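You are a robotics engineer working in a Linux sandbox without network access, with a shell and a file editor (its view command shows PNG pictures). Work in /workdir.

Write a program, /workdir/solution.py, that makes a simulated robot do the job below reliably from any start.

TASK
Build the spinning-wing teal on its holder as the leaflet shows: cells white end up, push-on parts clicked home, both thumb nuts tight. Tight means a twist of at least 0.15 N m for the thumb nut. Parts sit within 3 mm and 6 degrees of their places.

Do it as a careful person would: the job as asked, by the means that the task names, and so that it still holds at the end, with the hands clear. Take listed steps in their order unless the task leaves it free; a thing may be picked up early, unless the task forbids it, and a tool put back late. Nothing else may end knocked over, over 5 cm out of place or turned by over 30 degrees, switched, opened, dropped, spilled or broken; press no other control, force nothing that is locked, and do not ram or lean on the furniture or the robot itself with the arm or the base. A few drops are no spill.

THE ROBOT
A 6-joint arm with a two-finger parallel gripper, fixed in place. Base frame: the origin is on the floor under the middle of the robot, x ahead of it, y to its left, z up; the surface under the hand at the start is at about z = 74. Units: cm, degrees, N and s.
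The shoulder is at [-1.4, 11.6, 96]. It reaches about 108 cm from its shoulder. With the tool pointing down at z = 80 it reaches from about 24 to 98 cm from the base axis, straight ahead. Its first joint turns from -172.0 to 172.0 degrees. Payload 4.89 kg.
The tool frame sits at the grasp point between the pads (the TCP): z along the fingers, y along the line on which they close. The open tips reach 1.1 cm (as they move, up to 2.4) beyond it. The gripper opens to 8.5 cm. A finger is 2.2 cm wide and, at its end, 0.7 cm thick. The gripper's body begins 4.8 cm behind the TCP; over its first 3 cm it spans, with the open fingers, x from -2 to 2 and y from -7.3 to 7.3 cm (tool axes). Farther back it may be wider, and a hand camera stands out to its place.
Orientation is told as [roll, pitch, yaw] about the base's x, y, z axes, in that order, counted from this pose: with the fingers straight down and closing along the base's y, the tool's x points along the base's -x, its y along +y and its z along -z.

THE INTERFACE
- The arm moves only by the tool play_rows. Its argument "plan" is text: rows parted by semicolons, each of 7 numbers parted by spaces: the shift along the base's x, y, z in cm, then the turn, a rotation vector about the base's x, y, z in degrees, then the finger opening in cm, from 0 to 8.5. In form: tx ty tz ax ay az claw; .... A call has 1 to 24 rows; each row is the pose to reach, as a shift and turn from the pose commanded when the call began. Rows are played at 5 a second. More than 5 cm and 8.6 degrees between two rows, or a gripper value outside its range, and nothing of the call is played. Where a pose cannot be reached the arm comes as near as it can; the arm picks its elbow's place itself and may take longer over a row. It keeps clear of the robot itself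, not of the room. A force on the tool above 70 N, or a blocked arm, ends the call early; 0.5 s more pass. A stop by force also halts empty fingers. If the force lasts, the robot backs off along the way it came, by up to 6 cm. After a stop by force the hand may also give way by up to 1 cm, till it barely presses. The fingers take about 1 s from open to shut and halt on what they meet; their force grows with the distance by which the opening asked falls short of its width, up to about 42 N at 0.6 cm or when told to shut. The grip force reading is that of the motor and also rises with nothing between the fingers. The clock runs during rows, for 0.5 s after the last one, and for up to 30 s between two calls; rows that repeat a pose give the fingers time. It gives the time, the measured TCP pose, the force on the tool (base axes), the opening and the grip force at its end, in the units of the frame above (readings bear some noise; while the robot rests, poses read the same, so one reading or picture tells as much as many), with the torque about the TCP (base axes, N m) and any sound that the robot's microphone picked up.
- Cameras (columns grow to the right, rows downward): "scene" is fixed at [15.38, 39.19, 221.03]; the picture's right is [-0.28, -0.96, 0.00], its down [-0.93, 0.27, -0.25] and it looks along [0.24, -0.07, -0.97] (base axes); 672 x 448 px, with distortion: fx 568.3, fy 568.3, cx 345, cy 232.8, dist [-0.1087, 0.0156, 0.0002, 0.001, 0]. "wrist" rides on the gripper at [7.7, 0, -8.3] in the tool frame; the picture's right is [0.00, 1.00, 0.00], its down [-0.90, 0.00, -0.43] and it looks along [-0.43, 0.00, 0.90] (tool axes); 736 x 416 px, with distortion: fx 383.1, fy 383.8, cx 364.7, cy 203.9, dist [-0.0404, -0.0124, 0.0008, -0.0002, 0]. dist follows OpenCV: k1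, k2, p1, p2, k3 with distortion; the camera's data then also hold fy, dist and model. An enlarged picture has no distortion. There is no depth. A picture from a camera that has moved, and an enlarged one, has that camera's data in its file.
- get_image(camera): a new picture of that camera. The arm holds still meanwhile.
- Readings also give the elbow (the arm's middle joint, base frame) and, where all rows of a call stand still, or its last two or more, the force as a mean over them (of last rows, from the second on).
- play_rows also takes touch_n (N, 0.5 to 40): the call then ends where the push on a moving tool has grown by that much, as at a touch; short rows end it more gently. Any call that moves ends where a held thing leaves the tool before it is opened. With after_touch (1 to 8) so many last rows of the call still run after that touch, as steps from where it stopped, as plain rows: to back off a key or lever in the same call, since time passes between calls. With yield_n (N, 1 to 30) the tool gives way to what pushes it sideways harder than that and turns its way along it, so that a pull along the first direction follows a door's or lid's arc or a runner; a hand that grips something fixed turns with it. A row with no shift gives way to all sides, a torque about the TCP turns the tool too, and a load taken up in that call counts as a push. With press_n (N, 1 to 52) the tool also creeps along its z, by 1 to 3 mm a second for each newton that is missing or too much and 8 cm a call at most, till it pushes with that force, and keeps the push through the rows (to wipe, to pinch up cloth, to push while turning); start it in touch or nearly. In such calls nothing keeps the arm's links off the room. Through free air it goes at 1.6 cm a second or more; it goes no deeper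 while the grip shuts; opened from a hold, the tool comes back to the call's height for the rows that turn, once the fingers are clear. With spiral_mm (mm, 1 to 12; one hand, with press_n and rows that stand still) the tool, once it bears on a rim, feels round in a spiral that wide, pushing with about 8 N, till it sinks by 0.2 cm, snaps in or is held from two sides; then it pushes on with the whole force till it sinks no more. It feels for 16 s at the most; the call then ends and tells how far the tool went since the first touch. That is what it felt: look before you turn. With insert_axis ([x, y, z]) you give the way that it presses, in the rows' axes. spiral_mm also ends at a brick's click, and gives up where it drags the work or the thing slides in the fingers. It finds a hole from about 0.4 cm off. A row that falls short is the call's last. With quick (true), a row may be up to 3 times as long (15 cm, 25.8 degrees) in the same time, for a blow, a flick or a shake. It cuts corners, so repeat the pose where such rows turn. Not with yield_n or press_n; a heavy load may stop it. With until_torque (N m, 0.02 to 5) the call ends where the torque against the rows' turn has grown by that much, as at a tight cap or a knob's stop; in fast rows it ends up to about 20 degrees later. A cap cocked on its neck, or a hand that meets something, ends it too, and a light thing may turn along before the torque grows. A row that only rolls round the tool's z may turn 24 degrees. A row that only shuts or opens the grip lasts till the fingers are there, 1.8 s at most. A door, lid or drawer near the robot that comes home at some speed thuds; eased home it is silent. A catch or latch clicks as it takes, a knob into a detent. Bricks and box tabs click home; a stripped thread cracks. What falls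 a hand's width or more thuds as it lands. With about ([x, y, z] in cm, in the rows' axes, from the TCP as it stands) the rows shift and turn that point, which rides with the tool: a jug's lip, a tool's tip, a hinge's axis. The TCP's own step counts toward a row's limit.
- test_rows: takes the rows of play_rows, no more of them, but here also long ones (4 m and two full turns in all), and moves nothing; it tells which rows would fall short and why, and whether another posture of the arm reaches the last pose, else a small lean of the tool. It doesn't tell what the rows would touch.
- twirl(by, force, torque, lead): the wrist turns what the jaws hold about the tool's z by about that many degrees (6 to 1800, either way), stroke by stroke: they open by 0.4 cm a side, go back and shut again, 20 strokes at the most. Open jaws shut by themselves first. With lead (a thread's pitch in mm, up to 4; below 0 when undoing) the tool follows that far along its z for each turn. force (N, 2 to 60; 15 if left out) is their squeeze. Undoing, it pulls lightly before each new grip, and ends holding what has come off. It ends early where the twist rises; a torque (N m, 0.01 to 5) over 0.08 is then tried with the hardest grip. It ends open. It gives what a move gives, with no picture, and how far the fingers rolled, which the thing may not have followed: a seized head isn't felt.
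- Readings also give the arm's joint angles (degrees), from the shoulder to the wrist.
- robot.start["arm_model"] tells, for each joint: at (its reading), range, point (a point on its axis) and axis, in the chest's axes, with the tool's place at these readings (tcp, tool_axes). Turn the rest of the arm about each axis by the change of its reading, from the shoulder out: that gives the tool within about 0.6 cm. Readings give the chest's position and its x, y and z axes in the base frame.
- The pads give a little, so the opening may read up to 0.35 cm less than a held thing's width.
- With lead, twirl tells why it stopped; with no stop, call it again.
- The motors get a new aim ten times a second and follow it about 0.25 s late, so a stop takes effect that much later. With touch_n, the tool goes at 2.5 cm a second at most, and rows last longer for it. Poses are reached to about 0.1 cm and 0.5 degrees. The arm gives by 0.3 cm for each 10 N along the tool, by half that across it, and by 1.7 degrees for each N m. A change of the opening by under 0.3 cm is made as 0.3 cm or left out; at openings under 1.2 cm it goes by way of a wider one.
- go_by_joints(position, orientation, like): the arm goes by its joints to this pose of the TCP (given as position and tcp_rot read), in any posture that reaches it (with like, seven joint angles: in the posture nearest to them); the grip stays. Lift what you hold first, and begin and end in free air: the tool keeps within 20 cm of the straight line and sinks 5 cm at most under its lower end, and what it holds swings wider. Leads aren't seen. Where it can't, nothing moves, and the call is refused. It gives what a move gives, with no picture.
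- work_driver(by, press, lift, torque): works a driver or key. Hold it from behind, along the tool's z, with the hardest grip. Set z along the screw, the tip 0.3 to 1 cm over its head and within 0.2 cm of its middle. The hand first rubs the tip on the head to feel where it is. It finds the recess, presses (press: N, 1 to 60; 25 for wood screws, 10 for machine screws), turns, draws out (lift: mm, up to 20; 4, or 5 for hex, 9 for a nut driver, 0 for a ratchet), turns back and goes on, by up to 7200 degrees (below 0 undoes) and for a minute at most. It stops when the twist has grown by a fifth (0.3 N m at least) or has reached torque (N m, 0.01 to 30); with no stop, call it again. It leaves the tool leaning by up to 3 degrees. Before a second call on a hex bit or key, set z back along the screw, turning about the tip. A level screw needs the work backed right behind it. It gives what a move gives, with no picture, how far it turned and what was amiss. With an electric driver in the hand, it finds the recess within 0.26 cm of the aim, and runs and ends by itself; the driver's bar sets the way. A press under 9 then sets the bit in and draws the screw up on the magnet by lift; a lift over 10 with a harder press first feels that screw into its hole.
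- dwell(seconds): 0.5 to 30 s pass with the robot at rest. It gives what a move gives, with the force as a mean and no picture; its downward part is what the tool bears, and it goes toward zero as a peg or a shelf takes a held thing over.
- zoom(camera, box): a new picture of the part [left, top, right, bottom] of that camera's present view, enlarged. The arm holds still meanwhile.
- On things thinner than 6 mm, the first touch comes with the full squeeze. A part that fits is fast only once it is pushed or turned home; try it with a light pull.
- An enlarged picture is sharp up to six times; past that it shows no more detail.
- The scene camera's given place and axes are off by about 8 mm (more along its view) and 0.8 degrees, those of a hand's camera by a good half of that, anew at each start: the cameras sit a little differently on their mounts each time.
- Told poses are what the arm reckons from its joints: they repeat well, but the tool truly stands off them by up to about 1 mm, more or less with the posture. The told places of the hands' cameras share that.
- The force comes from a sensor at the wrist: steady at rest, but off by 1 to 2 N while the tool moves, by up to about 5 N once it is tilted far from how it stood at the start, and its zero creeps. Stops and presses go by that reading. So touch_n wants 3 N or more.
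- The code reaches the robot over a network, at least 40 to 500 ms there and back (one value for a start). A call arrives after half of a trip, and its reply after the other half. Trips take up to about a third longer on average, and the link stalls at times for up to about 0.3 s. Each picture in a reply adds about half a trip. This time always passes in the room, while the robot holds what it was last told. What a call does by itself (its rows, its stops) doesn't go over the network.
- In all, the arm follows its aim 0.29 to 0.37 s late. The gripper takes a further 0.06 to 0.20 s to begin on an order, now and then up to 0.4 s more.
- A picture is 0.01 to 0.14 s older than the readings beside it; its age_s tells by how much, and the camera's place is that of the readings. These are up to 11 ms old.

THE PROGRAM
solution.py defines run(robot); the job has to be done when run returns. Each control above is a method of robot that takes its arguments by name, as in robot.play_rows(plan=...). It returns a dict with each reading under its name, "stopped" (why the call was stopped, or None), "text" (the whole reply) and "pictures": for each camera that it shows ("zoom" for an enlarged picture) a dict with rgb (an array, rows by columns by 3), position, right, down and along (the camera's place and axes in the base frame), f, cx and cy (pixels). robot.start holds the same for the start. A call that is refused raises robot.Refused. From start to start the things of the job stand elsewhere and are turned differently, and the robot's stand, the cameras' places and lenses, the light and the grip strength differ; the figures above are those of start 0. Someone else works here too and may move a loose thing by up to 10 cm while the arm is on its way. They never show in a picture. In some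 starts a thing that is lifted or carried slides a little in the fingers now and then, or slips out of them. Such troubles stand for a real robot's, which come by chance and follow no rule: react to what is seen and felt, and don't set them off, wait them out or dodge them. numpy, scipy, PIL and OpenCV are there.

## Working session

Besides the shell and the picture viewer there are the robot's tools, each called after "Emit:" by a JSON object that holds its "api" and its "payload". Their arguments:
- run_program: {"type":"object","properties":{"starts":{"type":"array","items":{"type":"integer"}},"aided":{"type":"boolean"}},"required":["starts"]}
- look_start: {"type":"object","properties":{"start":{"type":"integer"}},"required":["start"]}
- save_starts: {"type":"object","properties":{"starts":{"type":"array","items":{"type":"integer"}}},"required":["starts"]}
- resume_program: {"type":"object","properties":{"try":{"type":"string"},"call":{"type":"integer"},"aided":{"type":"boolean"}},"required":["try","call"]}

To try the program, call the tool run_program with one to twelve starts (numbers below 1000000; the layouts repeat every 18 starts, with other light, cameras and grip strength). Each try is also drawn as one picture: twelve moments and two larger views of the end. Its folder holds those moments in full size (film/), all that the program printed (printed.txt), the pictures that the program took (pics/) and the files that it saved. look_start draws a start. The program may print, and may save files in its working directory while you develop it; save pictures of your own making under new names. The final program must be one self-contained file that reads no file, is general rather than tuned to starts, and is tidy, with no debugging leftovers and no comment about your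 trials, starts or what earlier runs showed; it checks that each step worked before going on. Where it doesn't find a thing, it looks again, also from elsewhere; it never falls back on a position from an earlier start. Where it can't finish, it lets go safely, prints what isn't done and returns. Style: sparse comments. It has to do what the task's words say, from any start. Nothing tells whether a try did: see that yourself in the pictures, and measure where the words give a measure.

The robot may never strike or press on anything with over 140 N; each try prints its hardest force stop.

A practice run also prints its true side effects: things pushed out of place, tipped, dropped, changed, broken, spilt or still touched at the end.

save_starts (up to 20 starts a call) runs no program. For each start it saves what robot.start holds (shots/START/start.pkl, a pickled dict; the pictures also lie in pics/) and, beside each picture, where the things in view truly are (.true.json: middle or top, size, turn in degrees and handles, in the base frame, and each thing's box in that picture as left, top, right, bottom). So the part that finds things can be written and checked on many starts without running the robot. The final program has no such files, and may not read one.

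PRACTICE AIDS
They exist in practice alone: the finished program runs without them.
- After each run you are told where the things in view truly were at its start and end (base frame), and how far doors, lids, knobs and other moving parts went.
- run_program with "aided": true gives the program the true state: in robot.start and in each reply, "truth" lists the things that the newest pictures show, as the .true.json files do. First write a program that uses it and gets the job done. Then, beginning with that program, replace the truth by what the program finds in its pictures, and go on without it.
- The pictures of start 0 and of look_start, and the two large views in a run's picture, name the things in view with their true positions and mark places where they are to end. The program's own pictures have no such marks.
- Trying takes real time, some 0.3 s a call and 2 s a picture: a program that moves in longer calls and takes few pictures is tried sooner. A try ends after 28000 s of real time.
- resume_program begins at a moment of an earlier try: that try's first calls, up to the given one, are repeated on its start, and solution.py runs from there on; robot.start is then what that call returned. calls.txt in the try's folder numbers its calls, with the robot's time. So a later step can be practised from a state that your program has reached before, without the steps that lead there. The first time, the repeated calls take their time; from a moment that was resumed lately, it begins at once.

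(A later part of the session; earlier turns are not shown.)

Emit:
{"api": "run_program", "payload": {"starts": [122,123,124,125,126,127,128,129,130,131,132,133]}}

```text
start 122: the program ran to its end; ended at 1297 s after 601 calls; force stops 0; side effects: none; picture: runs/037_start122/film.png
truly, at the start (base frame, cm): battery cell middle [47.3, 49.9, 75.6], turned 158.0 degrees; battery cell middle [41.8, 58.5, 75.6], turned -106.0 degrees; teal tail middle [74.1, 14.7, 74.4], turned 81.0 degrees; back shell middle [65.0, 59.8, 77.2], turned -171.0 degrees; belly shell middle [49.7, 30.7, 78.5], turned 49.0 degrees; wing motor middle [40.2, -0.1, 76.2], turned -8.0 degrees; battery bridge middle [43.8, 65.0, 74.5], turned -76.0 degrees; remote receiver middle [59.3, 10.5, 74.6], turned 54.0 degrees; thumb nut middle [36.0, 59.2, 74.7], turned -20.0 degrees; teal head middle [72.9, 2.3, 75.7], turned -170.0 degrees; decoy wing middle [50.5, -7.3, 76.0], turned 2.0 degrees; decoy wing middle [60.3, -9.0, 76.0], turned 0.0 degrees
truly, at the end (base frame, cm): teal tail middle [72.0, 24.1, 81.5], turned -180.0 degrees; back shell middle [59.8, 23.9, 85.2], turned -180.0 degrees; belly shell middle [59.6, 24.0, 82.5], turned -180.0 degrees; thumb nut middle [69.6, 24.0, 85.2], turned -166.0 degrees; thumb nut middle [53.0, 24.0, 86.4], turned -94.0 degrees; teal head middle [46.9, 23.9, 86.4], turned -180.0 degrees; decoy wing middle [58.1, 10.0, 82.0], turned 0.0 degrees; decoy wing middle [58.3, 38.1, 82.0], turned 180.0 degrees; leaflet middle [92.3, 18.9, 87.3], turned -92.0 degrees
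The teal is built.

start 123: the program ran to its end; ended at 1211 s after 584 calls; force stops 0; side effects: none; picture: runs/037_start123/film.png
truly, at the start (base frame, cm): battery cell middle [33.2, 39.6, 75.6], turned -34.0 degrees; battery cell middle [46.7, 55.7, 75.6], turned -124.0 degrees; teal tail middle [65.6, 1.7, 74.4], turned 122.0 degrees; back shell middle [52.2, 43.4, 77.2], turned -178.0 degrees; belly shell middle [39.3, 21.5, 78.5], turned 61.0 degrees; wing motor middle [55.8, 0.1, 76.2], turned -167.0 degrees; battery bridge middle [63.9, 56.3, 74.5], turned -21.0 degrees; remote receiver middle [66.0, 20.1, 74.6], turned 145.0 degrees; thumb nut middle [40.7, 54.7, 74.7], turned 37.0 degrees; thumb nut middle [41.1, 60.8, 74.7], turned 34.0 degrees; teal head middle [63.8, 28.5, 75.7], turned 28.0 degrees; decoy wing middle [39.6, -17.8, 76.0], turned 0.0 degrees; decoy wing middle [50.4, -17.9, 76.0], turned -2.0 degrees
truly, at the end (base frame, cm): teal tail middle [62.0, 14.0, 81.5], turned -180.0 degrees; back shell middle [49.9, 14.1, 85.2], turned -180.0 degrees; belly shell middle [49.6, 14.0, 82.5], turned 180.0 degrees; thumb nut middle [43.0, 14.0, 86.4], turned -7.0 degrees; thumb nut middle [59.6, 14.0, 85.2], turned -42.0 degrees; teal head middle [37.0, 14.0, 86.4], turned 180.0 degrees; decoy wing middle [48.1, -0.1, 82.0], turned 0.0 degrees; decoy wing middle [48.3, 28.1, 82.0], turned 180.0 degrees; leaflet middle [81.7, 14.0, 87.3], turned -90.0 degrees
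The teal is built.

start 124: the program ran to its end; ended at 1016 s after 461 calls; force stops 0; side effects: none; picture: runs/037_start124/film.png
truly, at the start (base frame, cm): battery cell middle [32.5, 46.6, 75.6], turned 71.0 degrees; battery cell middle [33.3, 53.6, 75.6], turned -173.0 degrees; teal tail middle [60.7, 10.0, 74.4], turned 83.0 degrees; back shell middle [52.7, 53.6, 77.2], turned -180.0 degrees; belly shell middle [57.4, 39.7, 78.5], turned 180.0 degrees; wing motor middle [35.3, 37.1, 76.2], turned 97.0 degrees; battery bridge middle [29.7, 67.8, 74.5], turned 157.0 degrees; remote receiver middle [66.2, -0.4, 74.6], turned -178.0 degrees; thumb nut middle [30.2, 60.3, 74.7], turned -158.0 degrees; thumb nut middle [60.7, 68.8, 74.7], turned 147.0 degrees; teal head middle [67.6, 27.6, 75.7], turned -178.0 degrees; decoy wing middle [39.3, -9.0, 76.0], turned 0.0 degrees; decoy wing middle [49.8, -9.4, 76.0], turned 0.0 degrees
truly, at the end (base frame, cm): teal tail middle [62.0, 24.0, 81.5], turned 179.0 degrees; back shell middle [49.8, 24.0, 85.2], turned 180.0 degrees; belly shell middle [49.6, 24.0, 82.5], turned -180.0 degrees; thumb nut middle [43.0, 24.0, 86.4], turned 120.0 degrees; thumb nut middle [59.6, 24.0, 85.2], turned 76.0 degrees; teal head middle [37.0, 24.0, 86.4], turned 180.0 degrees; decoy wing middle [48.2, 9.9, 82.0], turned 0.0 degrees; decoy wing middle [48.2, 38.1, 82.0], turned -180.0 degrees; leaflet middle [83.0, 29.1, 87.3], turned -89.0 degrees
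The teal is built.

start 125: the program ran to its end; ended at 1349 s after 588 calls; force stops 0; side effects: none; picture: runs/037_start125/film.png
truly, at the start (base frame, cm): battery cell middle [38.3, 38.3, 75.6], turned -21.0 degrees; battery cell middle [42.3, 55.2, 75.6], turned -100.0 degrees; teal tail middle [49.8, 8.4, 74.4], turned 34.0 degrees; back shell middle [54.8, 60.7, 77.2], turned 81.0 degrees; belly shell middle [62.8, 34.9, 78.5], turned -12.0 degrees; wing motor middle [44.0, 0.5, 76.2], turned -92.0 degrees; battery bridge middle [41.1, 64.7, 74.5], turned 112.0 degrees; remote receiver middle [60.7, 10.4, 74.6], turned 36.0 degrees; thumb nut middle [41.9, 46.7, 74.7], turned -40.0 degrees; thumb nut middle [82.0, 57.5, 74.7], turned -130.0 degrees; teal head middle [68.9, 9.5, 75.7], turned -82.0 degrees; decoy wing middle [49.3, -14.0, 76.0], turned 0.0 degrees; decoy wing middle [60.5, -13.1, 76.0], turned -6.0 degrees
truly, at the end (base frame, cm): teal tail middle [72.0, 18.9, 81.5], turned -180.0 degrees; back shell middle [59.9, 19.1, 85.2], turned 180.0 degrees; belly shell middle [59.6, 19.0, 82.5], turned 180.0 degrees; thumb nut middle [53.0, 19.0, 86.4], turned -108.0 degrees; thumb nut middle [69.6, 18.9, 85.2], turned 173.0 degrees; teal head middle [47.0, 19.1, 86.4], turned 179.0 degrees; decoy wing middle [58.1, 5.0, 82.0], turned 0.0 degrees; decoy wing middle [58.3, 33.1, 82.0], turned 180.0 degrees; leaflet middle [90.7, 11.7, 87.3], turned -93.0 degrees
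The teal is built.

start 126: the program ran to its end; ended at 1059 s after 514 calls; force stops 0; side effects: none; picture: runs/037_start126/film.png
truly, at the start (base frame, cm): battery cell middle [47.8, 23.0, 75.6], turned -154.0 degrees; battery cell middle [43.1, 47.4, 75.6], turned -53.0 degrees; teal tail middle [74.8, 35.1, 74.4], turned -8.0 degrees; back shell middle [73.6, 50.7, 77.2], turned 172.0 degrees; belly shell middle [55.8, 34.7, 78.5], turned -178.0 degrees; wing motor middle [74.5, 23.7, 76.2], turned -14.0 degrees; battery bridge middle [71.2, 62.7, 74.5], turned -67.0 degrees; remote receiver middle [69.7, 2.3, 74.6], turned -139.0 degrees; thumb nut middle [47.7, 58.5, 74.7], turned 144.0 degrees; thumb nut middle [44.7, 64.1, 74.7], turned -7.0 degrees; teal head middle [56.7, 4.8, 75.7], turned 74.0 degrees; decoy wing middle [49.3, -14.0, 76.0], turned 0.0 degrees; decoy wing middle [60.3, -14.0, 76.0], turned 0.0 degrees
truly, at the end (base frame, cm): teal tail middle [72.1, 18.9, 81.5], turned 179.0 degrees; back shell middle [59.9, 19.0, 85.2], turned 180.0 degrees; belly shell middle [59.6, 19.0, 82.5], turned 180.0 degrees; thumb nut middle [53.0, 19.1, 86.4], turned 74.0 degrees; thumb nut middle [69.6, 18.9, 85.2], turned -83.0 degrees; teal head middle [47.1, 19.0, 86.4], turned 180.0 degrees; decoy wing middle [58.1, 5.0, 82.0], turned 0.0 degrees; decoy wing middle [58.3, 33.1, 82.0], turned 180.0 degrees; leaflet middle [92.7, 18.1, 87.3], turned -92.0 degrees
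The teal is built.

start 127: the program ran to its end; ended at 989 s after 505 calls; force stops 0; side effects: none; picture: runs/037_start127/film.png
truly, at the start (base frame, cm): battery cell middle [61.2, 41.7, 75.6], turned -128.0 degrees; battery cell middle [73.1, 76.7, 75.6], turned -125.0 degrees; teal tail middle [77.9, 29.8, 74.4], turned -86.0 degrees; back shell middle [77.5, 55.0, 77.2], turned -179.0 degrees; belly shell middle [47.3, 30.1, 78.5], turned -76.0 degrees; wing motor middle [47.4, 7.3, 76.2], turned -129.0 degrees; battery bridge middle [72.9, 40.0, 74.5], turned -11.0 degrees; remote receiver middle [79.3, 18.9, 74.6], turned 171.0 degrees; thumb nut middle [58.0, 60.5, 74.7], turned -54.0 degrees; thumb nut middle [48.6, 57.6, 74.7], turned 16.0 degrees; teal head middle [62.1, 10.9, 75.7], turned 97.0 degrees; decoy wing middle [54.2, -9.2, 76.0], turned 1.0 degrees; decoy wing middle [65.3, -9.0, 76.0], turned 0.0 degrees
truly, at the end (base frame, cm): teal tail middle [77.1, 23.9, 81.5], turned -180.0 degrees; back shell middle [64.8, 24.1, 85.2], turned 179.0 degrees; belly shell middle [64.6, 24.0, 82.5], turned 180.0 degrees; thumb nut middle [74.6, 24.0, 85.2], turned -128.0 degrees; thumb nut middle [58.0, 24.0, 86.4], turned -56.0 degrees; teal head middle [52.0, 24.1, 86.4], turned 180.0 degrees; decoy wing middle [63.3, 38.1, 82.0], turned 180.0 degrees; decoy wing middle [63.1, 9.9, 82.0], turned 0.0 degrees; leaflet middle [97.1, 22.7, 87.3], turned -89.0 degrees
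The teal is built.

start 128: the program ran to its end; ended at 1056 s after 534 calls; force stops 0; side effects: none; picture: runs/037_start128/film.png
truly, at the start (base frame, cm): battery cell middle [41.1, 25.7, 75.6], turned 40.0 degrees; battery cell middle [52.9, 81.3, 75.6], turned -151.0 degrees; teal tail middle [71.2, -0.3, 74.4], turned 175.0 degrees; back shell middle [62.7, 60.0, 77.2], turned 169.0 degrees; belly shell middle [59.3, 41.4, 78.5], turned -14.0 degrees; wing motor middle [66.2, 20.7, 76.2], turned -75.0 degrees; battery bridge middle [42.4, 62.4, 74.5], turned -55.0 degrees; remote receiver middle [66.3, 12.2, 74.6], turned -45.0 degrees; thumb nut middle [63.4, 71.8, 74.7], turned 171.0 degrees; thumb nut middle [66.7, 76.7, 74.7], turned 2.0 degrees; teal head middle [79.5, 21.4, 75.7], turned 91.0 degrees; decoy wing middle [49.1, -2.8, 76.0], turned 1.0 degrees; decoy wing middle [59.2, -2.4, 76.0], turned -3.0 degrees
truly, at the end (base frame, cm): teal tail middle [72.0, 29.0, 81.5], turned 180.0 degrees; back shell middle [59.8, 28.9, 85.2], turned -180.0 degrees; belly shell middle [59.6, 29.0, 82.5], turned 180.0 degrees; thumb nut middle [53.0, 29.0, 86.4], turned 97.0 degrees; thumb nut middle [69.6, 29.0, 85.2], turned -68.0 degrees; teal head middle [47.0, 28.9, 86.4], turned -180.0 degrees; decoy wing middle [58.2, 14.9, 82.0], turned 0.0 degrees; decoy wing middle [58.2, 43.1, 82.0], turned 180.0 degrees; leaflet middle [93.6, 29.6, 87.3], turned -90.0 degrees
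The teal is built.

start 129: the program ran to its end; ended at 963 s after 497 calls; force stops 0; side effects: none; picture: runs/037_start129/film.png
truly, at the start (base frame, cm): battery cell middle [52.7, 29.9, 75.6], turned 163.0 degrees; battery cell middle [54.4, 64.9, 75.6], turned 49.0 degrees; teal tail middle [77.9, 24.7, 74.4], turned -95.0 degrees; back shell middle [73.3, 73.9, 77.2], turned -175.0 degrees; belly shell middle [61.6, 50.3, 78.5], turned -164.0 degrees; wing motor middle [80.0, 1.9, 76.2], turned -68.0 degrees; battery bridge middle [49.5, 72.9, 74.5], turned -100.0 degrees; remote receiver middle [56.1, 18.7, 74.6], turned -120.0 degrees; thumb nut middle [82.4, 55.2, 74.7], turned 94.0 degrees; thumb nut middle [49.4, 66.1, 74.7], turned -6.0 degrees; teal head middle [80.5, 34.6, 75.7], turned 6.0 degrees; decoy wing middle [54.3, -4.0, 76.0], turned 0.0 degrees; decoy wing middle [63.7, -1.9, 76.0], turned -2.0 degrees
truly, at the end (base frame, cm): teal tail middle [77.1, 29.0, 81.5], turned 179.0 degrees; back shell middle [64.8, 29.1, 85.2], turned 180.0 degrees; belly shell middle [64.6, 29.0, 82.5], turned 180.0 degrees; thumb nut middle [74.6, 29.0, 85.2], turned 36.0 degrees; thumb nut middle [58.0, 29.0, 86.4], turned -79.0 degrees; teal head middle [52.0, 29.0, 86.4], turned -180.0 degrees; decoy wing middle [63.3, 43.1, 82.0], turned 180.0 degrees; decoy wing middle [63.1, 14.9, 82.0], turned 0.0 degrees; leaflet middle [98.1, 31.3, 87.3], turned -90.0 degrees
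The teal is built.

start 130: the program ran to its end; ended at 1189 s after 491 calls; force stops 0; side effects: none; picture: runs/037_start130/film.png
truly, at the start (base frame, cm): battery cell middle [46.1, 18.6, 75.6], turned -173.0 degrees; battery cell middle [41.9, 59.4, 75.6], turned -57.0 degrees; teal tail middle [41.1, -17.1, 74.4], turned -58.0 degrees; back shell middle [60.9, 49.5, 77.2], turned -179.0 degrees; belly shell middle [55.1, 33.1, 78.5], turned -10.0 degrees; wing motor middle [52.8, 10.9, 76.2], turned -87.0 degrees; battery bridge middle [55.8, 65.4, 74.5], turned -126.0 degrees; remote receiver middle [76.1, 15.8, 74.6], turned -145.0 degrees; thumb nut middle [66.6, 60.9, 74.7], turned 123.0 degrees; thumb nut middle [73.2, 60.1, 74.7], turned 138.0 degrees; teal head middle [75.1, -9.1, 75.7], turned 172.0 degrees; decoy wing middle [49.8, -12.6, 76.0], turned -2.0 degrees; decoy wing middle [60.3, -14.0, 76.0], turned 0.0 degrees; leaflet middle [92.5, 10.7, 87.3], turned -91.0 degrees
truly, at the end (base frame, cm): teal tail middle [72.0, 19.0, 81.5], turned 180.0 degrees; back shell middle [59.9, 19.0, 85.2], turned 180.0 degrees; belly shell middle [59.6, 19.0, 82.5], turned 180.0 degrees; thumb nut middle [53.0, 19.0, 86.4], turned 66.0 degrees; thumb nut middle [69.6, 19.0, 85.2], turned 81.0 degrees; teal head middle [47.1, 19.0, 86.4], turned 180.0 degrees; decoy wing middle [58.2, 4.9, 82.0], turned 0.0 degrees; decoy wing middle [58.2, 33.1, 82.0], turned -180.0 degrees; leaflet middle [92.5, 10.7, 87.3], turned -91.0 degrees
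The teal is built.

start 131: the program ran to its end; ended at 1156 s after 505 calls; force stops 0; side effects: none; picture: runs/037_start131/film.png
truly, at the start (base frame, cm): battery cell middle [34.8, 35.2, 75.6], turned -59.0 degrees; battery cell middle [38.3, 69.4, 75.6], turned -41.0 degrees; teal tail middle [37.1, 4.5, 74.4], turned -15.0 degrees; back shell middle [62.6, 52.0, 77.2], turned -168.0 degrees; belly shell middle [54.5, 27.9, 78.5], turned -175.0 degrees; wing motor middle [47.9, 2.8, 76.2], turned -64.0 degrees; battery bridge middle [39.3, 62.4, 74.5], turned -178.0 degrees; remote receiver middle [34.8, -11.6, 74.6], turned -143.0 degrees; thumb nut middle [48.4, 67.6, 74.7], turned -62.0 degrees; thumb nut middle [70.5, 67.3, 74.7], turned 75.0 degrees; teal head middle [69.1, 8.1, 75.7], turned 124.0 degrees; decoy wing middle [44.3, -14.0, 76.0], turned 0.0 degrees; decoy wing middle [53.8, -14.5, 76.0], turned -1.0 degrees; leaflet middle [87.5, 16.7, 87.3], turned -92.0 degrees
truly, at the end (base frame, cm): teal tail middle [67.0, 18.9, 81.5], turned 179.0 degrees; back shell middle [54.9, 19.0, 85.2], turned 179.0 degrees; belly shell middle [54.6, 19.0, 82.5], turned 180.0 degrees; thumb nut middle [64.6, 18.9, 85.2], turned -136.0 degrees; thumb nut middle [48.0, 19.0, 86.4], turned 9.0 degrees; teal head middle [42.0, 19.0, 86.4], turned 179.0 degrees; decoy wing middle [53.1, 5.0, 82.0], turned 0.0 degrees; decoy wing middle [53.3, 33.1, 82.0], turned 180.0 degrees; leaflet middle [87.5, 16.7, 87.3], turned -92.0 degrees
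The teal is built.

start 132: the program ran to its end; ended at 1168 s after 496 calls; force stops 0; side effects: none; picture: runs/037_start132/film.png
truly, at the start (base frame, cm): battery cell middle [57.6, 14.0, 75.6], turned 23.0 degrees; battery cell middle [60.1, 56.3, 75.6], turned -78.0 degrees; teal tail middle [50.8, 13.2, 74.4], turned 113.0 degrees; back shell middle [68.6, 42.1, 77.2], turned -180.0 degrees; belly shell middle [56.1, 25.5, 78.5], turned 179.0 degrees; wing motor middle [60.3, 0.2, 76.2], turned -117.0 degrees; battery bridge middle [52.0, 53.4, 74.5], turned 17.0 degrees; remote receiver middle [45.8, -8.5, 74.6], turned 125.0 degrees; thumb nut middle [76.3, 51.5, 74.7], turned 112.0 degrees; thumb nut middle [45.3, 42.6, 74.7], turned 28.0 degrees; teal head middle [75.5, 7.7, 75.7], turned -142.0 degrees; decoy wing middle [54.3, -24.0, 76.0], turned 0.0 degrees; decoy wing middle [65.3, -24.0, 76.0], turned 0.0 degrees
truly, at the end (base frame, cm): teal tail middle [77.0, 9.1, 81.5], turned 179.0 degrees; back shell middle [64.9, 9.0, 85.2], turned 180.0 degrees; belly shell middle [64.6, 9.0, 82.5], turned -180.0 degrees; thumb nut middle [74.6, 9.1, 85.2], turned 26.0 degrees; thumb nut middle [58.0, 9.0, 86.4], turned -27.0 degrees; teal head middle [75.9, -1.3, 75.7], turned -139.0 degrees; decoy wing middle [54.3, -24.0, 76.0], turned 0.0 degrees; decoy wing middle [65.3, -24.0, 76.0], turned 0.0 degrees; leaflet middle [92.3, 12.5, 87.3], turned -89.0 degrees
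Not done: the head could not be taken; not in place: head, right wing, left wing

start 133: the program ran to its end; ended at 928 s after 454 calls; force stops 0; side effects: none; picture: runs/037_start133/film.png
truly, at the start (base frame, cm): battery cell middle [50.7, 31.6, 75.6], turned -60.0 degrees; battery cell middle [67.2, 54.5, 75.6], turned -168.0 degrees; teal tail middle [53.7, 6.0, 74.4], turned -29.0 degrees; back shell middle [61.0, 42.5, 77.2], turned 176.0 degrees; belly shell middle [69.0, 23.8, 78.5], turned -173.0 degrees; wing motor middle [65.9, 0.1, 76.2], turned 101.0 degrees; battery bridge middle [47.3, 67.8, 74.5], turned -106.0 degrees; remote receiver middle [44.6, 2.9, 74.6], turned -11.0 degrees; thumb nut middle [67.9, 60.9, 74.7], turned 69.0 degrees; thumb nut middle [53.9, 52.1, 74.7], turned -32.0 degrees; teal head middle [78.2, -7.2, 75.7], turned -51.0 degrees; decoy wing middle [54.3, -19.0, 76.0], turned 0.0 degrees; decoy wing middle [65.1, -17.7, 76.0], turned -4.0 degrees
truly, at the end (base frame, cm): teal tail middle [77.1, 14.1, 81.5], turned -178.0 degrees; back shell middle [64.9, 14.0, 85.2], turned 180.0 degrees; belly shell middle [64.6, 14.0, 82.5], turned 180.0 degrees; thumb nut middle [74.6, 14.0, 85.2], turned 10.0 degrees; thumb nut middle [58.0, 14.0, 86.4], turned -87.0 degrees; teal head middle [52.1, 14.0, 86.4], turned 180.0 degrees; decoy wing middle [63.1, 28.1, 82.0], turned -180.0 degrees; decoy wing middle [63.2, 0.0, 82.0], turned 0.0 degrees; leaflet middle [96.1, 21.6, 87.3], turned -91.0 degrees
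The teal is built.
```

```bash
cd /workdir; cp solution.py bak/solution_037.py; tail -75 runs/037_start132/calls.txt | cut -c1-170; ls runs/037_start132/pics | tail -30
```

```text
422 972.5 s play_rows
423 973.7 s play_rows
424 975.5 s play_rows
425 977.7 s play_rows
426 988.2 s play_rows
427 988.6 s zoom
428 990.6 s play_rows
429 993.4 s play_rows
430 995.8 s play_rows
431 1002.0 s play_rows
432 1002.4 s zoom
433 1004.4 s play_rows
434 1006.9 s play_rows
435 1009.1 s play_rows
436 1015.2 s play_rows
437 1015.7 s zoom
438 1017.5 s play_rows
439 1020.0 s play_rows
440 1022.3 s play_rows
441 1028.2 s play_rows
442 1028.6 s zoom
443 1030.5 s play_rows
444 1033.0 s play_rows
445 1035.4 s play_rows
446 1041.4 s play_rows
447 1041.9 s zoom
448 1043.8 s play_rows
449 1046.4 s play_rows
450 1048.6 s play_rows
451 1054.6 s play_rows
452 1054.9 s zoom
453 1056.8 s play_rows
454 1059.2 s play_rows
455 1061.5 s play_rows
456 1067.1 s play_rows
457 1067.5 s zoom
458 1069.5 s play_rows
459 1072.0 s play_rows
460 1074.2 s play_rows
461 1079.8 s play_rows
462 1080.1 s zoom
463 1082.1 s play_rows
464 1084.4 s play_rows
465 1086.6 s play_rows
466 1092.3 s play_rows
467 1092.8 s zoom
468 1094.9 s play_rows
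469 1097.5 s play_rows
470 1099.8 s play_rows
471 1105.6 s play_rows
472 1106.0 s zoom
473 1107.9 s play_rows
474 1110.5 s play_rows
475 1112.7 s play_rows
476 1118.5 s play_rows
477 1118.8 s zoom
478 1120.7 s play_rows
479 1123.1 s play_rows
480 1125.3 s play_rows
481 1130.8 s play_rows
482 1131.2 s zoom
483 1133.2 s play_rows
484 1135.9 s play_rows
485 1138.1 s play_rows
486 1143.8 s play_rows
487 1144.3 s zoom
488 1146.3 s play_rows
489 1148.6 s play_rows
490 1150.8 s play_rows
491 1156.5 s play_rows
492 1156.9 s zoom
493 1158.9 s play_rows
494 1161.5 s play_rows
495 1163.9 s play_rows
496 1167.3 s play_rows
390_zoom.json
390_zoom.png
477_zoom.json
477_zoom.png
483_zoom.json
483_zoom.png
488_zoom.json
488_zoom.png
493_zoom.json
493_zoom.png
498_zoom.json
498_zoom.png
504_zoom.json
504_zoom.png
509_zoom.json
509_zoom.png
514_zoom.json
514_zoom.png
519_zoom.json
519_zoom.png
525_zoom.json
525_zoom.png
530_zoom.json
530_zoom.png
535_zoom.json
535_zoom.png
540_zoom.json
540_zoom.png
545_zoom.json
545_zoom.png
```

View /workdir/runs/037_start132/film.png

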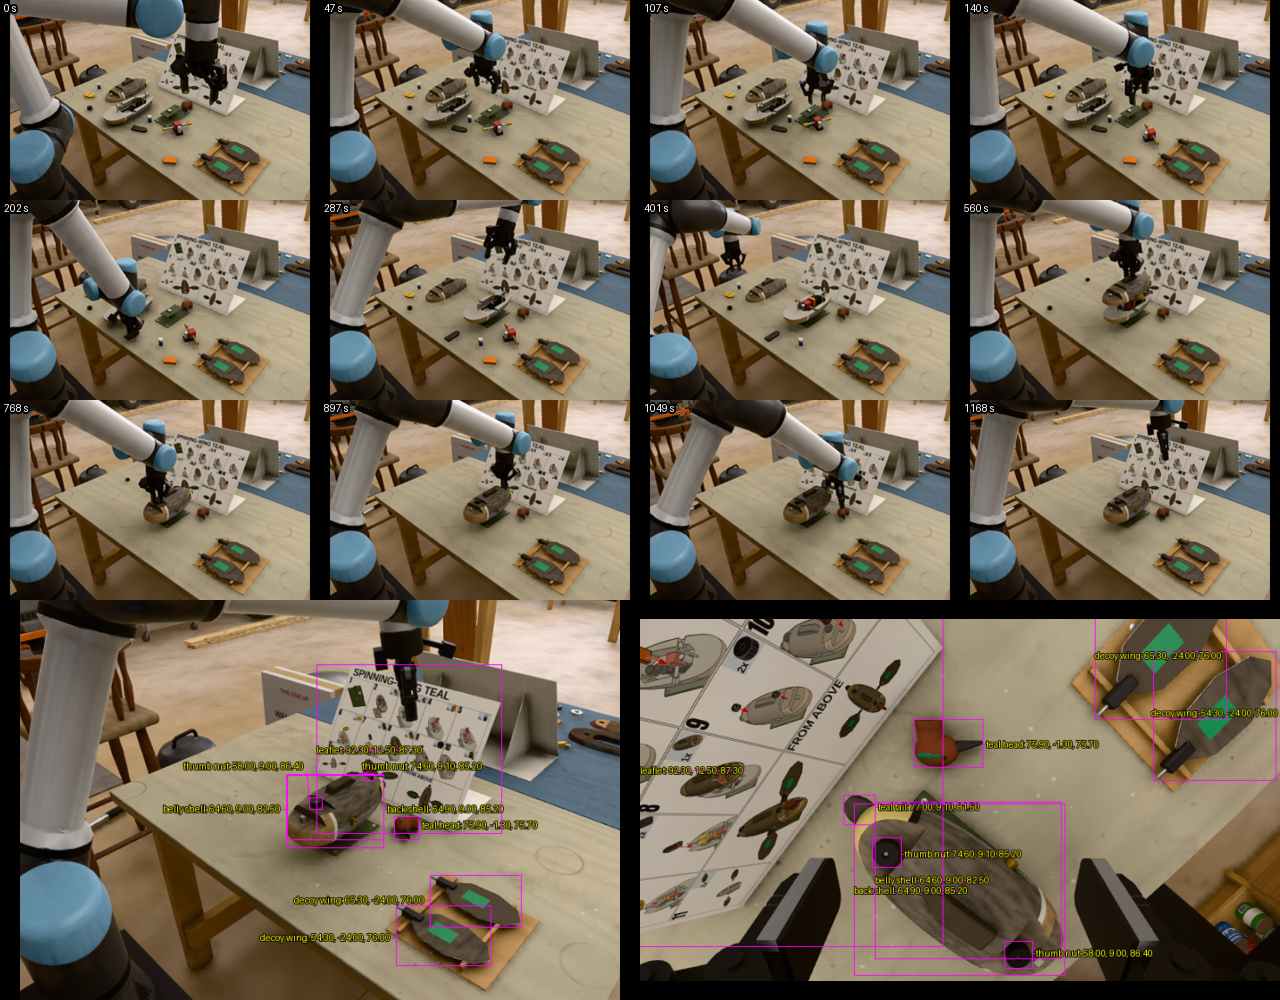

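```bash
cd /workdir; ls runs/037_start132/ ; cat runs/037_start132/pics/545_zoom.json | head -50; cat runs/037_start132/printed.txt; cat dev/devlog.py dev/devsol.py dev/load.py; cat dev/t5.py
```

```text
calls.txt
film
film.png
pics
printed.txt
solution.py
{"position": [79.55, -4.41, 93.29], "right": [-0.7486, -0.6614, 0.0465], "down": [-0.6237, 0.7263, 0.2888], "along": [-0.2248, 0.1872, -0.9563], "f": 939.9, "cx": 370.8, "cy": 241.5, "age_s": 0.031}Not done: the head could not be taken; not in place: head, right wing, left wing
import pickle, os, numpy as np, cv2, traceback
from scipy.spatial.transform import Rotation
L=None
SKIP=('text','pictures','truth','elbow','chest position','chest axes',"joints allow a turn about the tool's z of",'joint angles')
class Logged:
    def __init__(s, robot, n=0):
        s._r=robot; s.Refused=robot.Refused; s.start=robot.start; s.n=n; s.texts={}; s._f=open('log.txt','w'); s.notes=open('notes.txt','w'); s.k=0
    def __getattr__(s,name):
        def f(**k):
            r=getattr(s._r,name)(**k); s.n+=1; s.texts[s.n]=r.get('text')
            a={x:(y if x!='plan' else '%d rows last %s'%(y.count(';')+1,' '.join('%g'%round(float(v),2) for v in y.split(';')[-1].split()))) for x,y in k.items()}
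            extra={x:y for x,y in r.items() if x not in SKIP and 'times;' not in x and y is not None}
            print(s.n,name,*[f'{x}={y}' for x,y in a.items()],'->',' '.join(f'{x[:8]}={y}' for x,y in extra.items()),file=s._f,flush=True)
            return r
        return f
def show(x):
    if isinstance(x,np.ndarray) and x.shape==(4,4):
        return '<%s|%s>'%(' '.join('%.2f'%v for v in x[:3,3]),' '.join('%.1f'%v for v in Rotation.from_matrix(x[:3,:3]).as_rotvec(degrees=True)))
    if isinstance(x,np.ndarray): return '['+' '.join('%.2f'%v for v in x.ravel())+']'
    if isinstance(x,(float,np.floating)): return '%.2f'%x
    return str(x)[:90]
def note(*a,view=None,items=()):
    t=' '.join(map(show,a))
    if L is None: print(t); return
    if view is not None:
        L.k+=1; t+=' #%d'%L.k
        im=(255*(view.rgb[:,:,::-1]/255.)**0.75).astype(np.uint8).copy()
        for sh,T in items:
            for p in view.outline(sh,T,0.1)[1]: im[int(round(p[1])),int(round(p[0]))]=(255,0,255)
        cv2.putText(im,'%d %s %s'%(L.k,a[0],show(a[1])),(4,16),0,0.55,(0,255,255),1); cv2.imwrite('o%d.jpg'%L.k,im,[1,93])
        from kinds import KINDS
        names={id(k.shape):n for n,k in KINDS.items()}
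        pickle.dump(dict(rgb=view.rgb,f=view.f,cx=view.centre[0],cy=view.centre[1],tool=view.tool,mount=view.mount,gap=L.job.arm.gap,
            blockers=[(names[id(s)],T) for s,T in view.blockers if id(s) in names],items=[(names.get(id(s)),T) for s,T in items]),open('v%d.pkl'%L.k,'wb'))
    print(L.n,t,file=L.notes,flush=True); print('#',t,file=L._f,flush=True)
def checkpoint(job,name):
    if L is None: return
    arm={k:v for k,v in job.arm.__dict__.items() if k not in('robot','reply','follow')}
    P=lambda p:{k:v for k,v in p.__dict__.items() if k not in('kind','shape','seat')}
    rest={k:v for k,v in job.__dict__.items() if k not in('arm','parts','holder','held','pick')}
    pickle.dump(dict(arm=arm,parts=[P(p) for p in job.parts],holder=P(job.holder),held=job.parts.index(job.held) if job.held else None,rest=rest,n=L.n),open('cp%d.pkl'%L.n,'wb'))
    print(L.n,'== CP',name,file=L.notes,flush=True)
def add_drops(job,p):
    """practice only: opens the fingers at a random moment of a carry, to try the recovery"""
    from geo import Slipped
    from arm import apart
    arm=job.arm; rng=np.random.default_rng(int(abs(job.arm.lens['rgb'].astype(int).sum()))); follow,pick=arm.follow,job.pick; fresh=[False]; count={}
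    def npick(*a):
        r=pick(*a); fresh[0]=r; return r
    def nfollow(path,claw=None,step=4.0):
        if job.held and fresh[0]:
            fresh[0]=False
            if rng.random()<p and count.get(job.held.name,0)<2:
                count[job.held.name]=count.get(job.held.name,0)+1
                poses=[E for A,B in zip(path,path[1:]) if max(apart(A,B))>1e-3 for E in arm.steps(A,B,step,8.3)]+[path[-1]]*2
                k=int(rng.integers(0,min(len(poses)-2,21)+1)); poses=poses[:k+3]
                note('DROP',job.held.name,k,poses[min(k+1,len(poses)-1)][:3,3]-job.duck[:3,3])
                arm.play(poses,[0.]*k+[min(8.5,arm.holding+2)]*(len(poses)-k)); arm.sync()
                raise Slipped()
        return follow(path,claw,step)
    arm.follow,job.pick=nfollow,npick
def session(robot,Job,go):
    """runs go(job); a start that is a resumed one loads /workdir/dev/resume.txt's checkpoint"""
    global L
    resumed=robot.start['time_s']>0.5
    if resumed:
        cp=pickle.load(open(open('/workdir/dev/resume.txt').read().strip(),'rb')); L=Logged(robot,cp['n'])
        L.start=pickle.load(open('/workdir/shots/0/start.pkl','rb')); job=Job(L)
        job.arm.__dict__.update(cp['arm']); job.__dict__.update(cp['rest']); job.holder.__dict__.update(cp['holder']); job.arm.reply=robot.start
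        for p,d in zip(job.parts,cp['parts']): p.__dict__.update({k:v for k,v in d.items() if k!='name'})
        job.held=None if cp['held'] is None else job.parts[cp['held']]
    else: L=Logged(robot); job=Job(L)
    L.job=job
    if os.path.exists('/workdir/dev/drops.txt'): add_drops(job,float(open('/workdir/dev/drops.txt').read()))
    try: go(job)
    except Exception as e:
        note('EXC',repr(e)); print(traceback.format_exc()[-700:])
    finally: pickle.dump(L.texts,open('texts.pkl','wb'))
import sys; sys.path.insert(0,'/workdir/dev')
from job import *
import devlog
def run(robot): devlog.session(robot,Job,lambda j:j.work())
"""offline state from a run: job from a checkpoint, views from its pictures"""
import sys,json; sys.path.insert(0,'/workdir/dev')
from mock import *
from after import zooms
import glob,re,cv2
def P4(p,r):
    T=shift(*p); T[:3,:3]=Rotation.from_rotvec(r,degrees=True).as_matrix(); return T
def state(run,n=1e9):
    d='/workdir/runs/'+run; c=max(k for k in (int(re.search(r'cp(\d+)',f).group(1)) for f in glob.glob(d+'/cp*.pkl')) if k<=n)
    cp=pickle.load(open(f'{d}/cp{c}.pkl','rb'))
    j=M(int(run.split('start')[1])%18); j.__dict__.update(cp['rest']); j.holder.__dict__.update(cp['holder']); j.arm.__dict__.update(cp['arm'])
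    for p,x in zip(j.parts,cp['parts']): p.__dict__.update({k:v for k,v in x.items() if k!='name'})
    j.was=None if cp['held'] is None else j.parts[cp['held']]; j.arm.holding=0
    return j
def views_of(run,j,a,b=1e9):
    out=[]
    for c,f in zooms('/workdir/runs/'+run):
        if a<c<=b:
            pic=json.load(open(f[:-3]+'json')); pic['rgb']=cv2.imread(f)[:,:,::-1].copy()
            told=shift(*pic['position']); told[:3,:3]=Rotation.from_matrix(np.column_stack([pic['right'],pic['down'],pic['along']])).as_matrix()
            tool=told@inv(MOUNT); tool[:3,3]-=np.median(j.arm.biases,axis=0)
            out.append(View(pic,tool,j.arm.mount,[(hand_shape(8.5),tool)])); out[-1].n=c
    return out
"""tumbled() on the wide views after the last slip"""
from load import *
import see
ims=[]
def draw(v,shape,pose,txt,half=9):
    im=(255*(v.rgb[:,:,::-1]/255.)**0.75).astype(np.uint8).copy()
    c=v.centre; r=150
    if pose is not None:
        c=v.project(apply(pose,shape.middle)); r=int((shape.radius+2)*v.f/np.linalg.norm(pose[:3,3]-v.camera[:3,3]))
    im=cv2.warpAffine(im,np.float32([[130/r,0,130-c[0]*130/r],[0,130/r,130-c[1]*130/r]]),(260,260))
    if pose is not None:
        for p in (v.outline(shape,pose,0.1)[1]-c)*130/r+130: im[int(p[1])%260,int(p[0])%260]=(255,0,255)
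    cv2.putText(im,txt,(4,16),0,0.5,(0,255,255),1); ims.append(im)
def sheet(n=6):
    L=ims+[0*ims[0]]*(-len(ims)%n); cv2.imwrite('/workdir/pics/m.png',np.vstack([np.hstack(L[i:i+n]) for i in range(0,len(L),n)]))
if __name__=='__main__':
  for s in sys.argv[2:]:
    run=f'{sys.argv[1]}_start{s}'; l=[l for l in open(f'/workdir/runs/{run}/notes.txt') if 'SLIPPED' in l][-1]; n=int(l.split()[0])
    j=state(run,n); p=next(p for p in j.parts if p.name in l); p.pose=None; near=np.array([float(x) for x in l.split('<')[1].split('|')[0].split()]); near[2]=78
    V=[v for v in views_of(run,j,n) if v.f<400 and abs(v.project(near)/v.size-0.5).max()<0.42][:12]
    V=[V[i] for i in sorted({0,*np.argsort([-np.linalg.norm(v.camera[:2,3]-V[0].camera[:2,3]) for v in V])[:2]})]
    for v in V: v.blockers+=j.others()
    t=time.time(); sc,pose=tumbled(p.kind,j.colours(V,None,p.shape.paints),near,22)
    print(s,p.name,len(V),'%.1fs'%(time.time()-t),'%.2f'%sc,devlog.show(pose),None if pose is None else apply(pose,p.shape.middle).round(1))
    draw(V[0],p.shape,pose,'%s %.2f'%(s,sc))
  sheet()
```

View /workdir/runs/037_start132/pics/545_zoom.png

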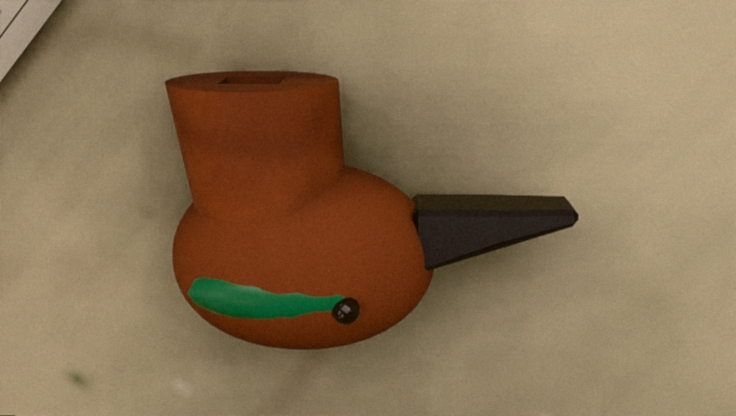

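```bash
cd /workdir; cat dev/after.py | head -20; cat dev/mock.py | head -70; ls runs/037_start132/pics/*.png | wc -l; ls runs/037_start132/pics/*.png | head -20; grep -c zoom runs/037_start132/calls.txt; sed -n 385,430p runs/037_start132/calls.txt | tr '\n' ';'
```

```text
"""pictures after the last slip: python3 dev/after.py RUN k starts..."""
import cv2,glob,re,sys,numpy as np
def zooms(d):
    calls=[int(l.split()[0]) for l in open(d+'/log.txt') if re.match(r'\d+ zoom',l)]
    P=sorted(glob.glob(d+'/pics/*zoom*.png'),key=lambda p:int(re.search(r'pics/(\d+)',p).group(1)))
    return list(zip(calls,P))
if __name__=='__main__':
    ims=[]
    for s in sys.argv[3:]:
        d=f'/workdir/runs/{sys.argv[1]}_start{s}'
        n=int([l for l in open(d+'/notes.txt') if 'SLIPPED' in l][-1].split()[0])
        f=[p for c,p in zooms(d) if c>n][int(sys.argv[2])]
        im=cv2.imread(f); im=(255*(im/255.)**0.75).astype(np.uint8); h,w=im.shape[:2]
        im=cv2.resize(im[h//8:h*7//8,w//4:w*3//4],(400,340)); cv2.putText(im,str(s),(4,20),0,0.7,(0,255,255),2); ims.append(im)
    ims+=[0*ims[0]]*(-len(ims)%4)
    cv2.imwrite('/workdir/pics/m.png',np.vstack([np.hstack(ims[i:i+4]) for i in range(0,len(ims),4)]))
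"""offline run of the planning with true poses: python3 mock.py [-r SEED] layouts"""
from t3 import *
import job, bench, devlog
HOLD={0:(61.8,19),1:(66.8,24),2:(61.8,29),3:(66.8,29),4:(61.8,19),5:(56.8,19),6:(66.8,9),7:(66.8,14),8:(51.8,19),9:(61.8,19),10:(56.8,14),11:(66.8,24),12:(56.8,14),13:(51.8,9),14:(61.8,24),15:(51.8,14),16:(56.8,19),17:(61.8,24)}
job.note=bench.note=lambda *a,**k:None
class MArm(Arm):
    def play(s,poses,claws=None,**o):
        j=s.job; s.rows+=len(poses)
        for T,c in zip(poses,claws or [s.claw]*len(poses)):
            s.claw=c; s.gap=j.grip.width if j.held else max(c,j.want) ; s.aim=T.copy(); s.pose=T.copy()
            sp,roll,_=s.posture(T)
            if sp>s.stretch-0.3 or abs(roll)>174: j.say('REACH')
            if not j.contact:
                for p in [*j.parts,j.holder]:
                    if p.pose is None or p is j.held or p is j.target: continue
                    if s.hits(T,s.gap,[(p.shape,p.pose)],0.02) and lowest(BODY,T)>TABLE+.6: j.say('HAND~'+p.name)
                    if j.held and collides(j.held.shape,T@j.grasp,[(p.shape,p.pose)],0.02): j.say(j.held.name+'~'+p.name)
                if s.hits(T,s.gap,[(LEAFLET,j.leaflet)],-0.3): j.say('HAND~'+('table' if lowest(BODY,T)<TABLE+.6 else 'leaflet'))
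                if j.held and collides(j.held.shape,T@j.grasp,[(LEAFLET,j.leaflet)],0.3): j.say(j.held.name+'~leaflet')
        return True
class M(Job):
    def __init__(s,i,rng=None):
        r=R(); r.Refused=KeyError; r.start=pickle.load(open(f'/workdir/shots/{i}/start.pkl','rb'))
        Bench.__init__(s,MArm(r),[Part(*t) for t in STEPS]); s.arm.job=s; s.arm.rows=0; s.duck=None; s.log=[]; s.contact=False; s.target=None; s.want=0; s.i=i; s.rng=rng
    def say(s,t):
        if not s.log or s.log[-1]!=t: s.log.append(t)
    def survey(s):
        W=world(s.i); x,y=HOLD[s.i]; s.holder.pose=shift(x,y,74)@turn('z',180)
        L=[t for t in truth(s.i) if t['name']=='leaflet']
        s.leaflet=shift(L[0]['centre'][0]-9.65,L[0]['centre'][1],74) if L else shift(*eval(open('/workdir/dev/leaf.txt').read())[s.i],74)
        if s.rng: W=[W[k] for k in s.rng.permutation(len(W))]
        for p in s.parts: k=next(n for n,w in enumerate(W) if w[0] is p.kind); p.pose=W.pop(k)[1]
        s.rack=np.mean([apply(p.pose,p.shape.middle) for p in s.parts[-2:]],0)
        if s.rng:
            for p in s.parts[:-2]:
                for _ in range(20):
                    d=s.rng.uniform(-7,7,2); T=spun(p.shape,shift(*d)@p.pose,s.rng.uniform(-180,180) if p.shape.radius<8 else 0); c=apply(T,p.shape.middle)
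                    if c[0]>40 and np.hypot(c[0]-6,c[1])<103 and abs(c[:2]-s.rack[:2]).max()>13 and not collides(p.shape,T,s.others(p),2.0): p.pose=T; break
        g=np.stack(np.meshgrid(np.arange(42,76,2.0),np.arange(-20,62,2.0)),-1).reshape(-1,2)
        P=np.vstack([apply(T,sh.skin)[:,:2] for sh,T in s.others()])
        s.bare=g[(np.linalg.norm(g[:,None]-P,axis=2).min(1)>5)&(abs(g-s.rack[:2]).max(1)>16)]
    def look(s,*a): return None
    def locate(s,p): return True
    def tell_ends(s,p): p.sorted=True
    def inspect(s,p):
        c=apply(p.pose,p.shape.middle)
        for yaw in (0,80*np.sign(c[1]-s.holder.pose[1,3])): s.overlook(c,18+1.5*p.shape.radius,28,yaw)
        return True
    def measure_belly(s):
        for lean in (0,24): s.overlook(apply(s.duck,(-1,0,4)),30,lean)
    def see_held(s,v): return True
    def seat_of(s,p,v): return s.duck@p.seat
    def pick(s,p,g):
        s.target,s.want=p,g.width; r=Job.pick(s,p,g); s.target,s.want=None,0
        s.say(p.kind.name[:4]+('%d'%tilt(s.arm.aim) if tilt(s.arm.aim)>1 else '')); return r
    def put_down(s,pose):
        p=s.held; s.travel(raised(pose,2.0)@inv(s.grasp)); s.arm.line(pose@inv(s.grasp)); s.say('>%d@%d,%d'%(tilt(s.arm.aim),*pose[:2,3])); s.target=p; s.let_go(); s.target=None; s.inspect(p)
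    def insert(s,p):
        seat=s.align(p,shift()); s.contact=True; s.arm.line(seat@inv(s.grasp)); s.let_go(); s.contact=False; p.built=True; s.arm.clicks=9
if __name__=='__main__':
    a=sys.argv[1:]; seed=None
    if a[0]=='-r': seed=int(a[1]); a=a[2:]
    for i in map(int,a):
        t=time.time(); j=M(i,None if seed is None else np.random.default_rng(seed*100+i))
        try: j.build()
        except Trouble as e: j.say('TROUBLE '+str(e))
        print(i,'%ds'%(time.time()-t),j.arm.rows,' '.join(j.log).replace(' >','>'),flush=True)
86
runs/037_start132/pics/000_scene.png
runs/037_start132/pics/000_wrist.png
runs/037_start132/pics/002_zoom.png
runs/037_start132/pics/004_zoom.png
runs/037_start132/pics/007_zoom.png
runs/037_start132/pics/010_zoom.png
runs/037_start132/pics/012_zoom.png
runs/037_start132/pics/015_zoom.png
runs/037_start132/pics/018_zoom.png
runs/037_start132/pics/020_zoom.png
runs/037_start132/pics/024_zoom.png
runs/037_start132/pics/027_zoom.png
runs/037_start132/pics/030_zoom.png
runs/037_start132/pics/041_zoom.png
runs/037_start132/pics/043_zoom.png
runs/037_start132/pics/046_zoom.png
runs/037_start132/pics/050_zoom.png
runs/037_start132/pics/058_zoom.png
runs/037_start132/pics/065_zoom.png
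runs/037_start132/pics/068_zoom.png
84
385 897.1 s play_rows;386 898.9 s play_rows;387 900.2 s play_rows;388 902.8 s play_rows;389 905.4 s play_rows;390 907.1 s play_rows;391 910.0 s play_rows;392 913.0 s play_rows;393 914.9 s play_rows;394 916.0 s play_rows;395 918.6 s play_rows;396 921.2 s play_rows;397 923.0 s play_rows;398 925.9 s play_rows;399 928.9 s play_rows;400 930.7 s play_rows;401 931.9 s play_rows;402 934.4 s play_rows;403 937.0 s play_rows;404 938.6 s play_rows;405 941.6 s play_rows;406 944.6 s play_rows;407 946.4 s play_rows;408 947.7 s play_rows;409 950.3 s play_rows;410 952.4 s play_rows;411 955.4 s play_rows;412 957.4 s play_rows;413 958.6 s play_rows;414 959.8 s play_rows;415 961.0 s play_rows;416 962.2 s play_rows;417 963.4 s play_rows;418 964.7 s play_rows;419 965.9 s play_rows;420 968.1 s play_rows;421 970.3 s play_rows;422 972.5 s play_rows;423 973.7 s play_rows;424 975.5 s play_rows;425 977.7 s play_rows;426 988.2 s play_rows;427 988.6 s zoom;428 990.6 s play_rows;429 993.4 s play_rows;430 995.8 s play_rows;
```

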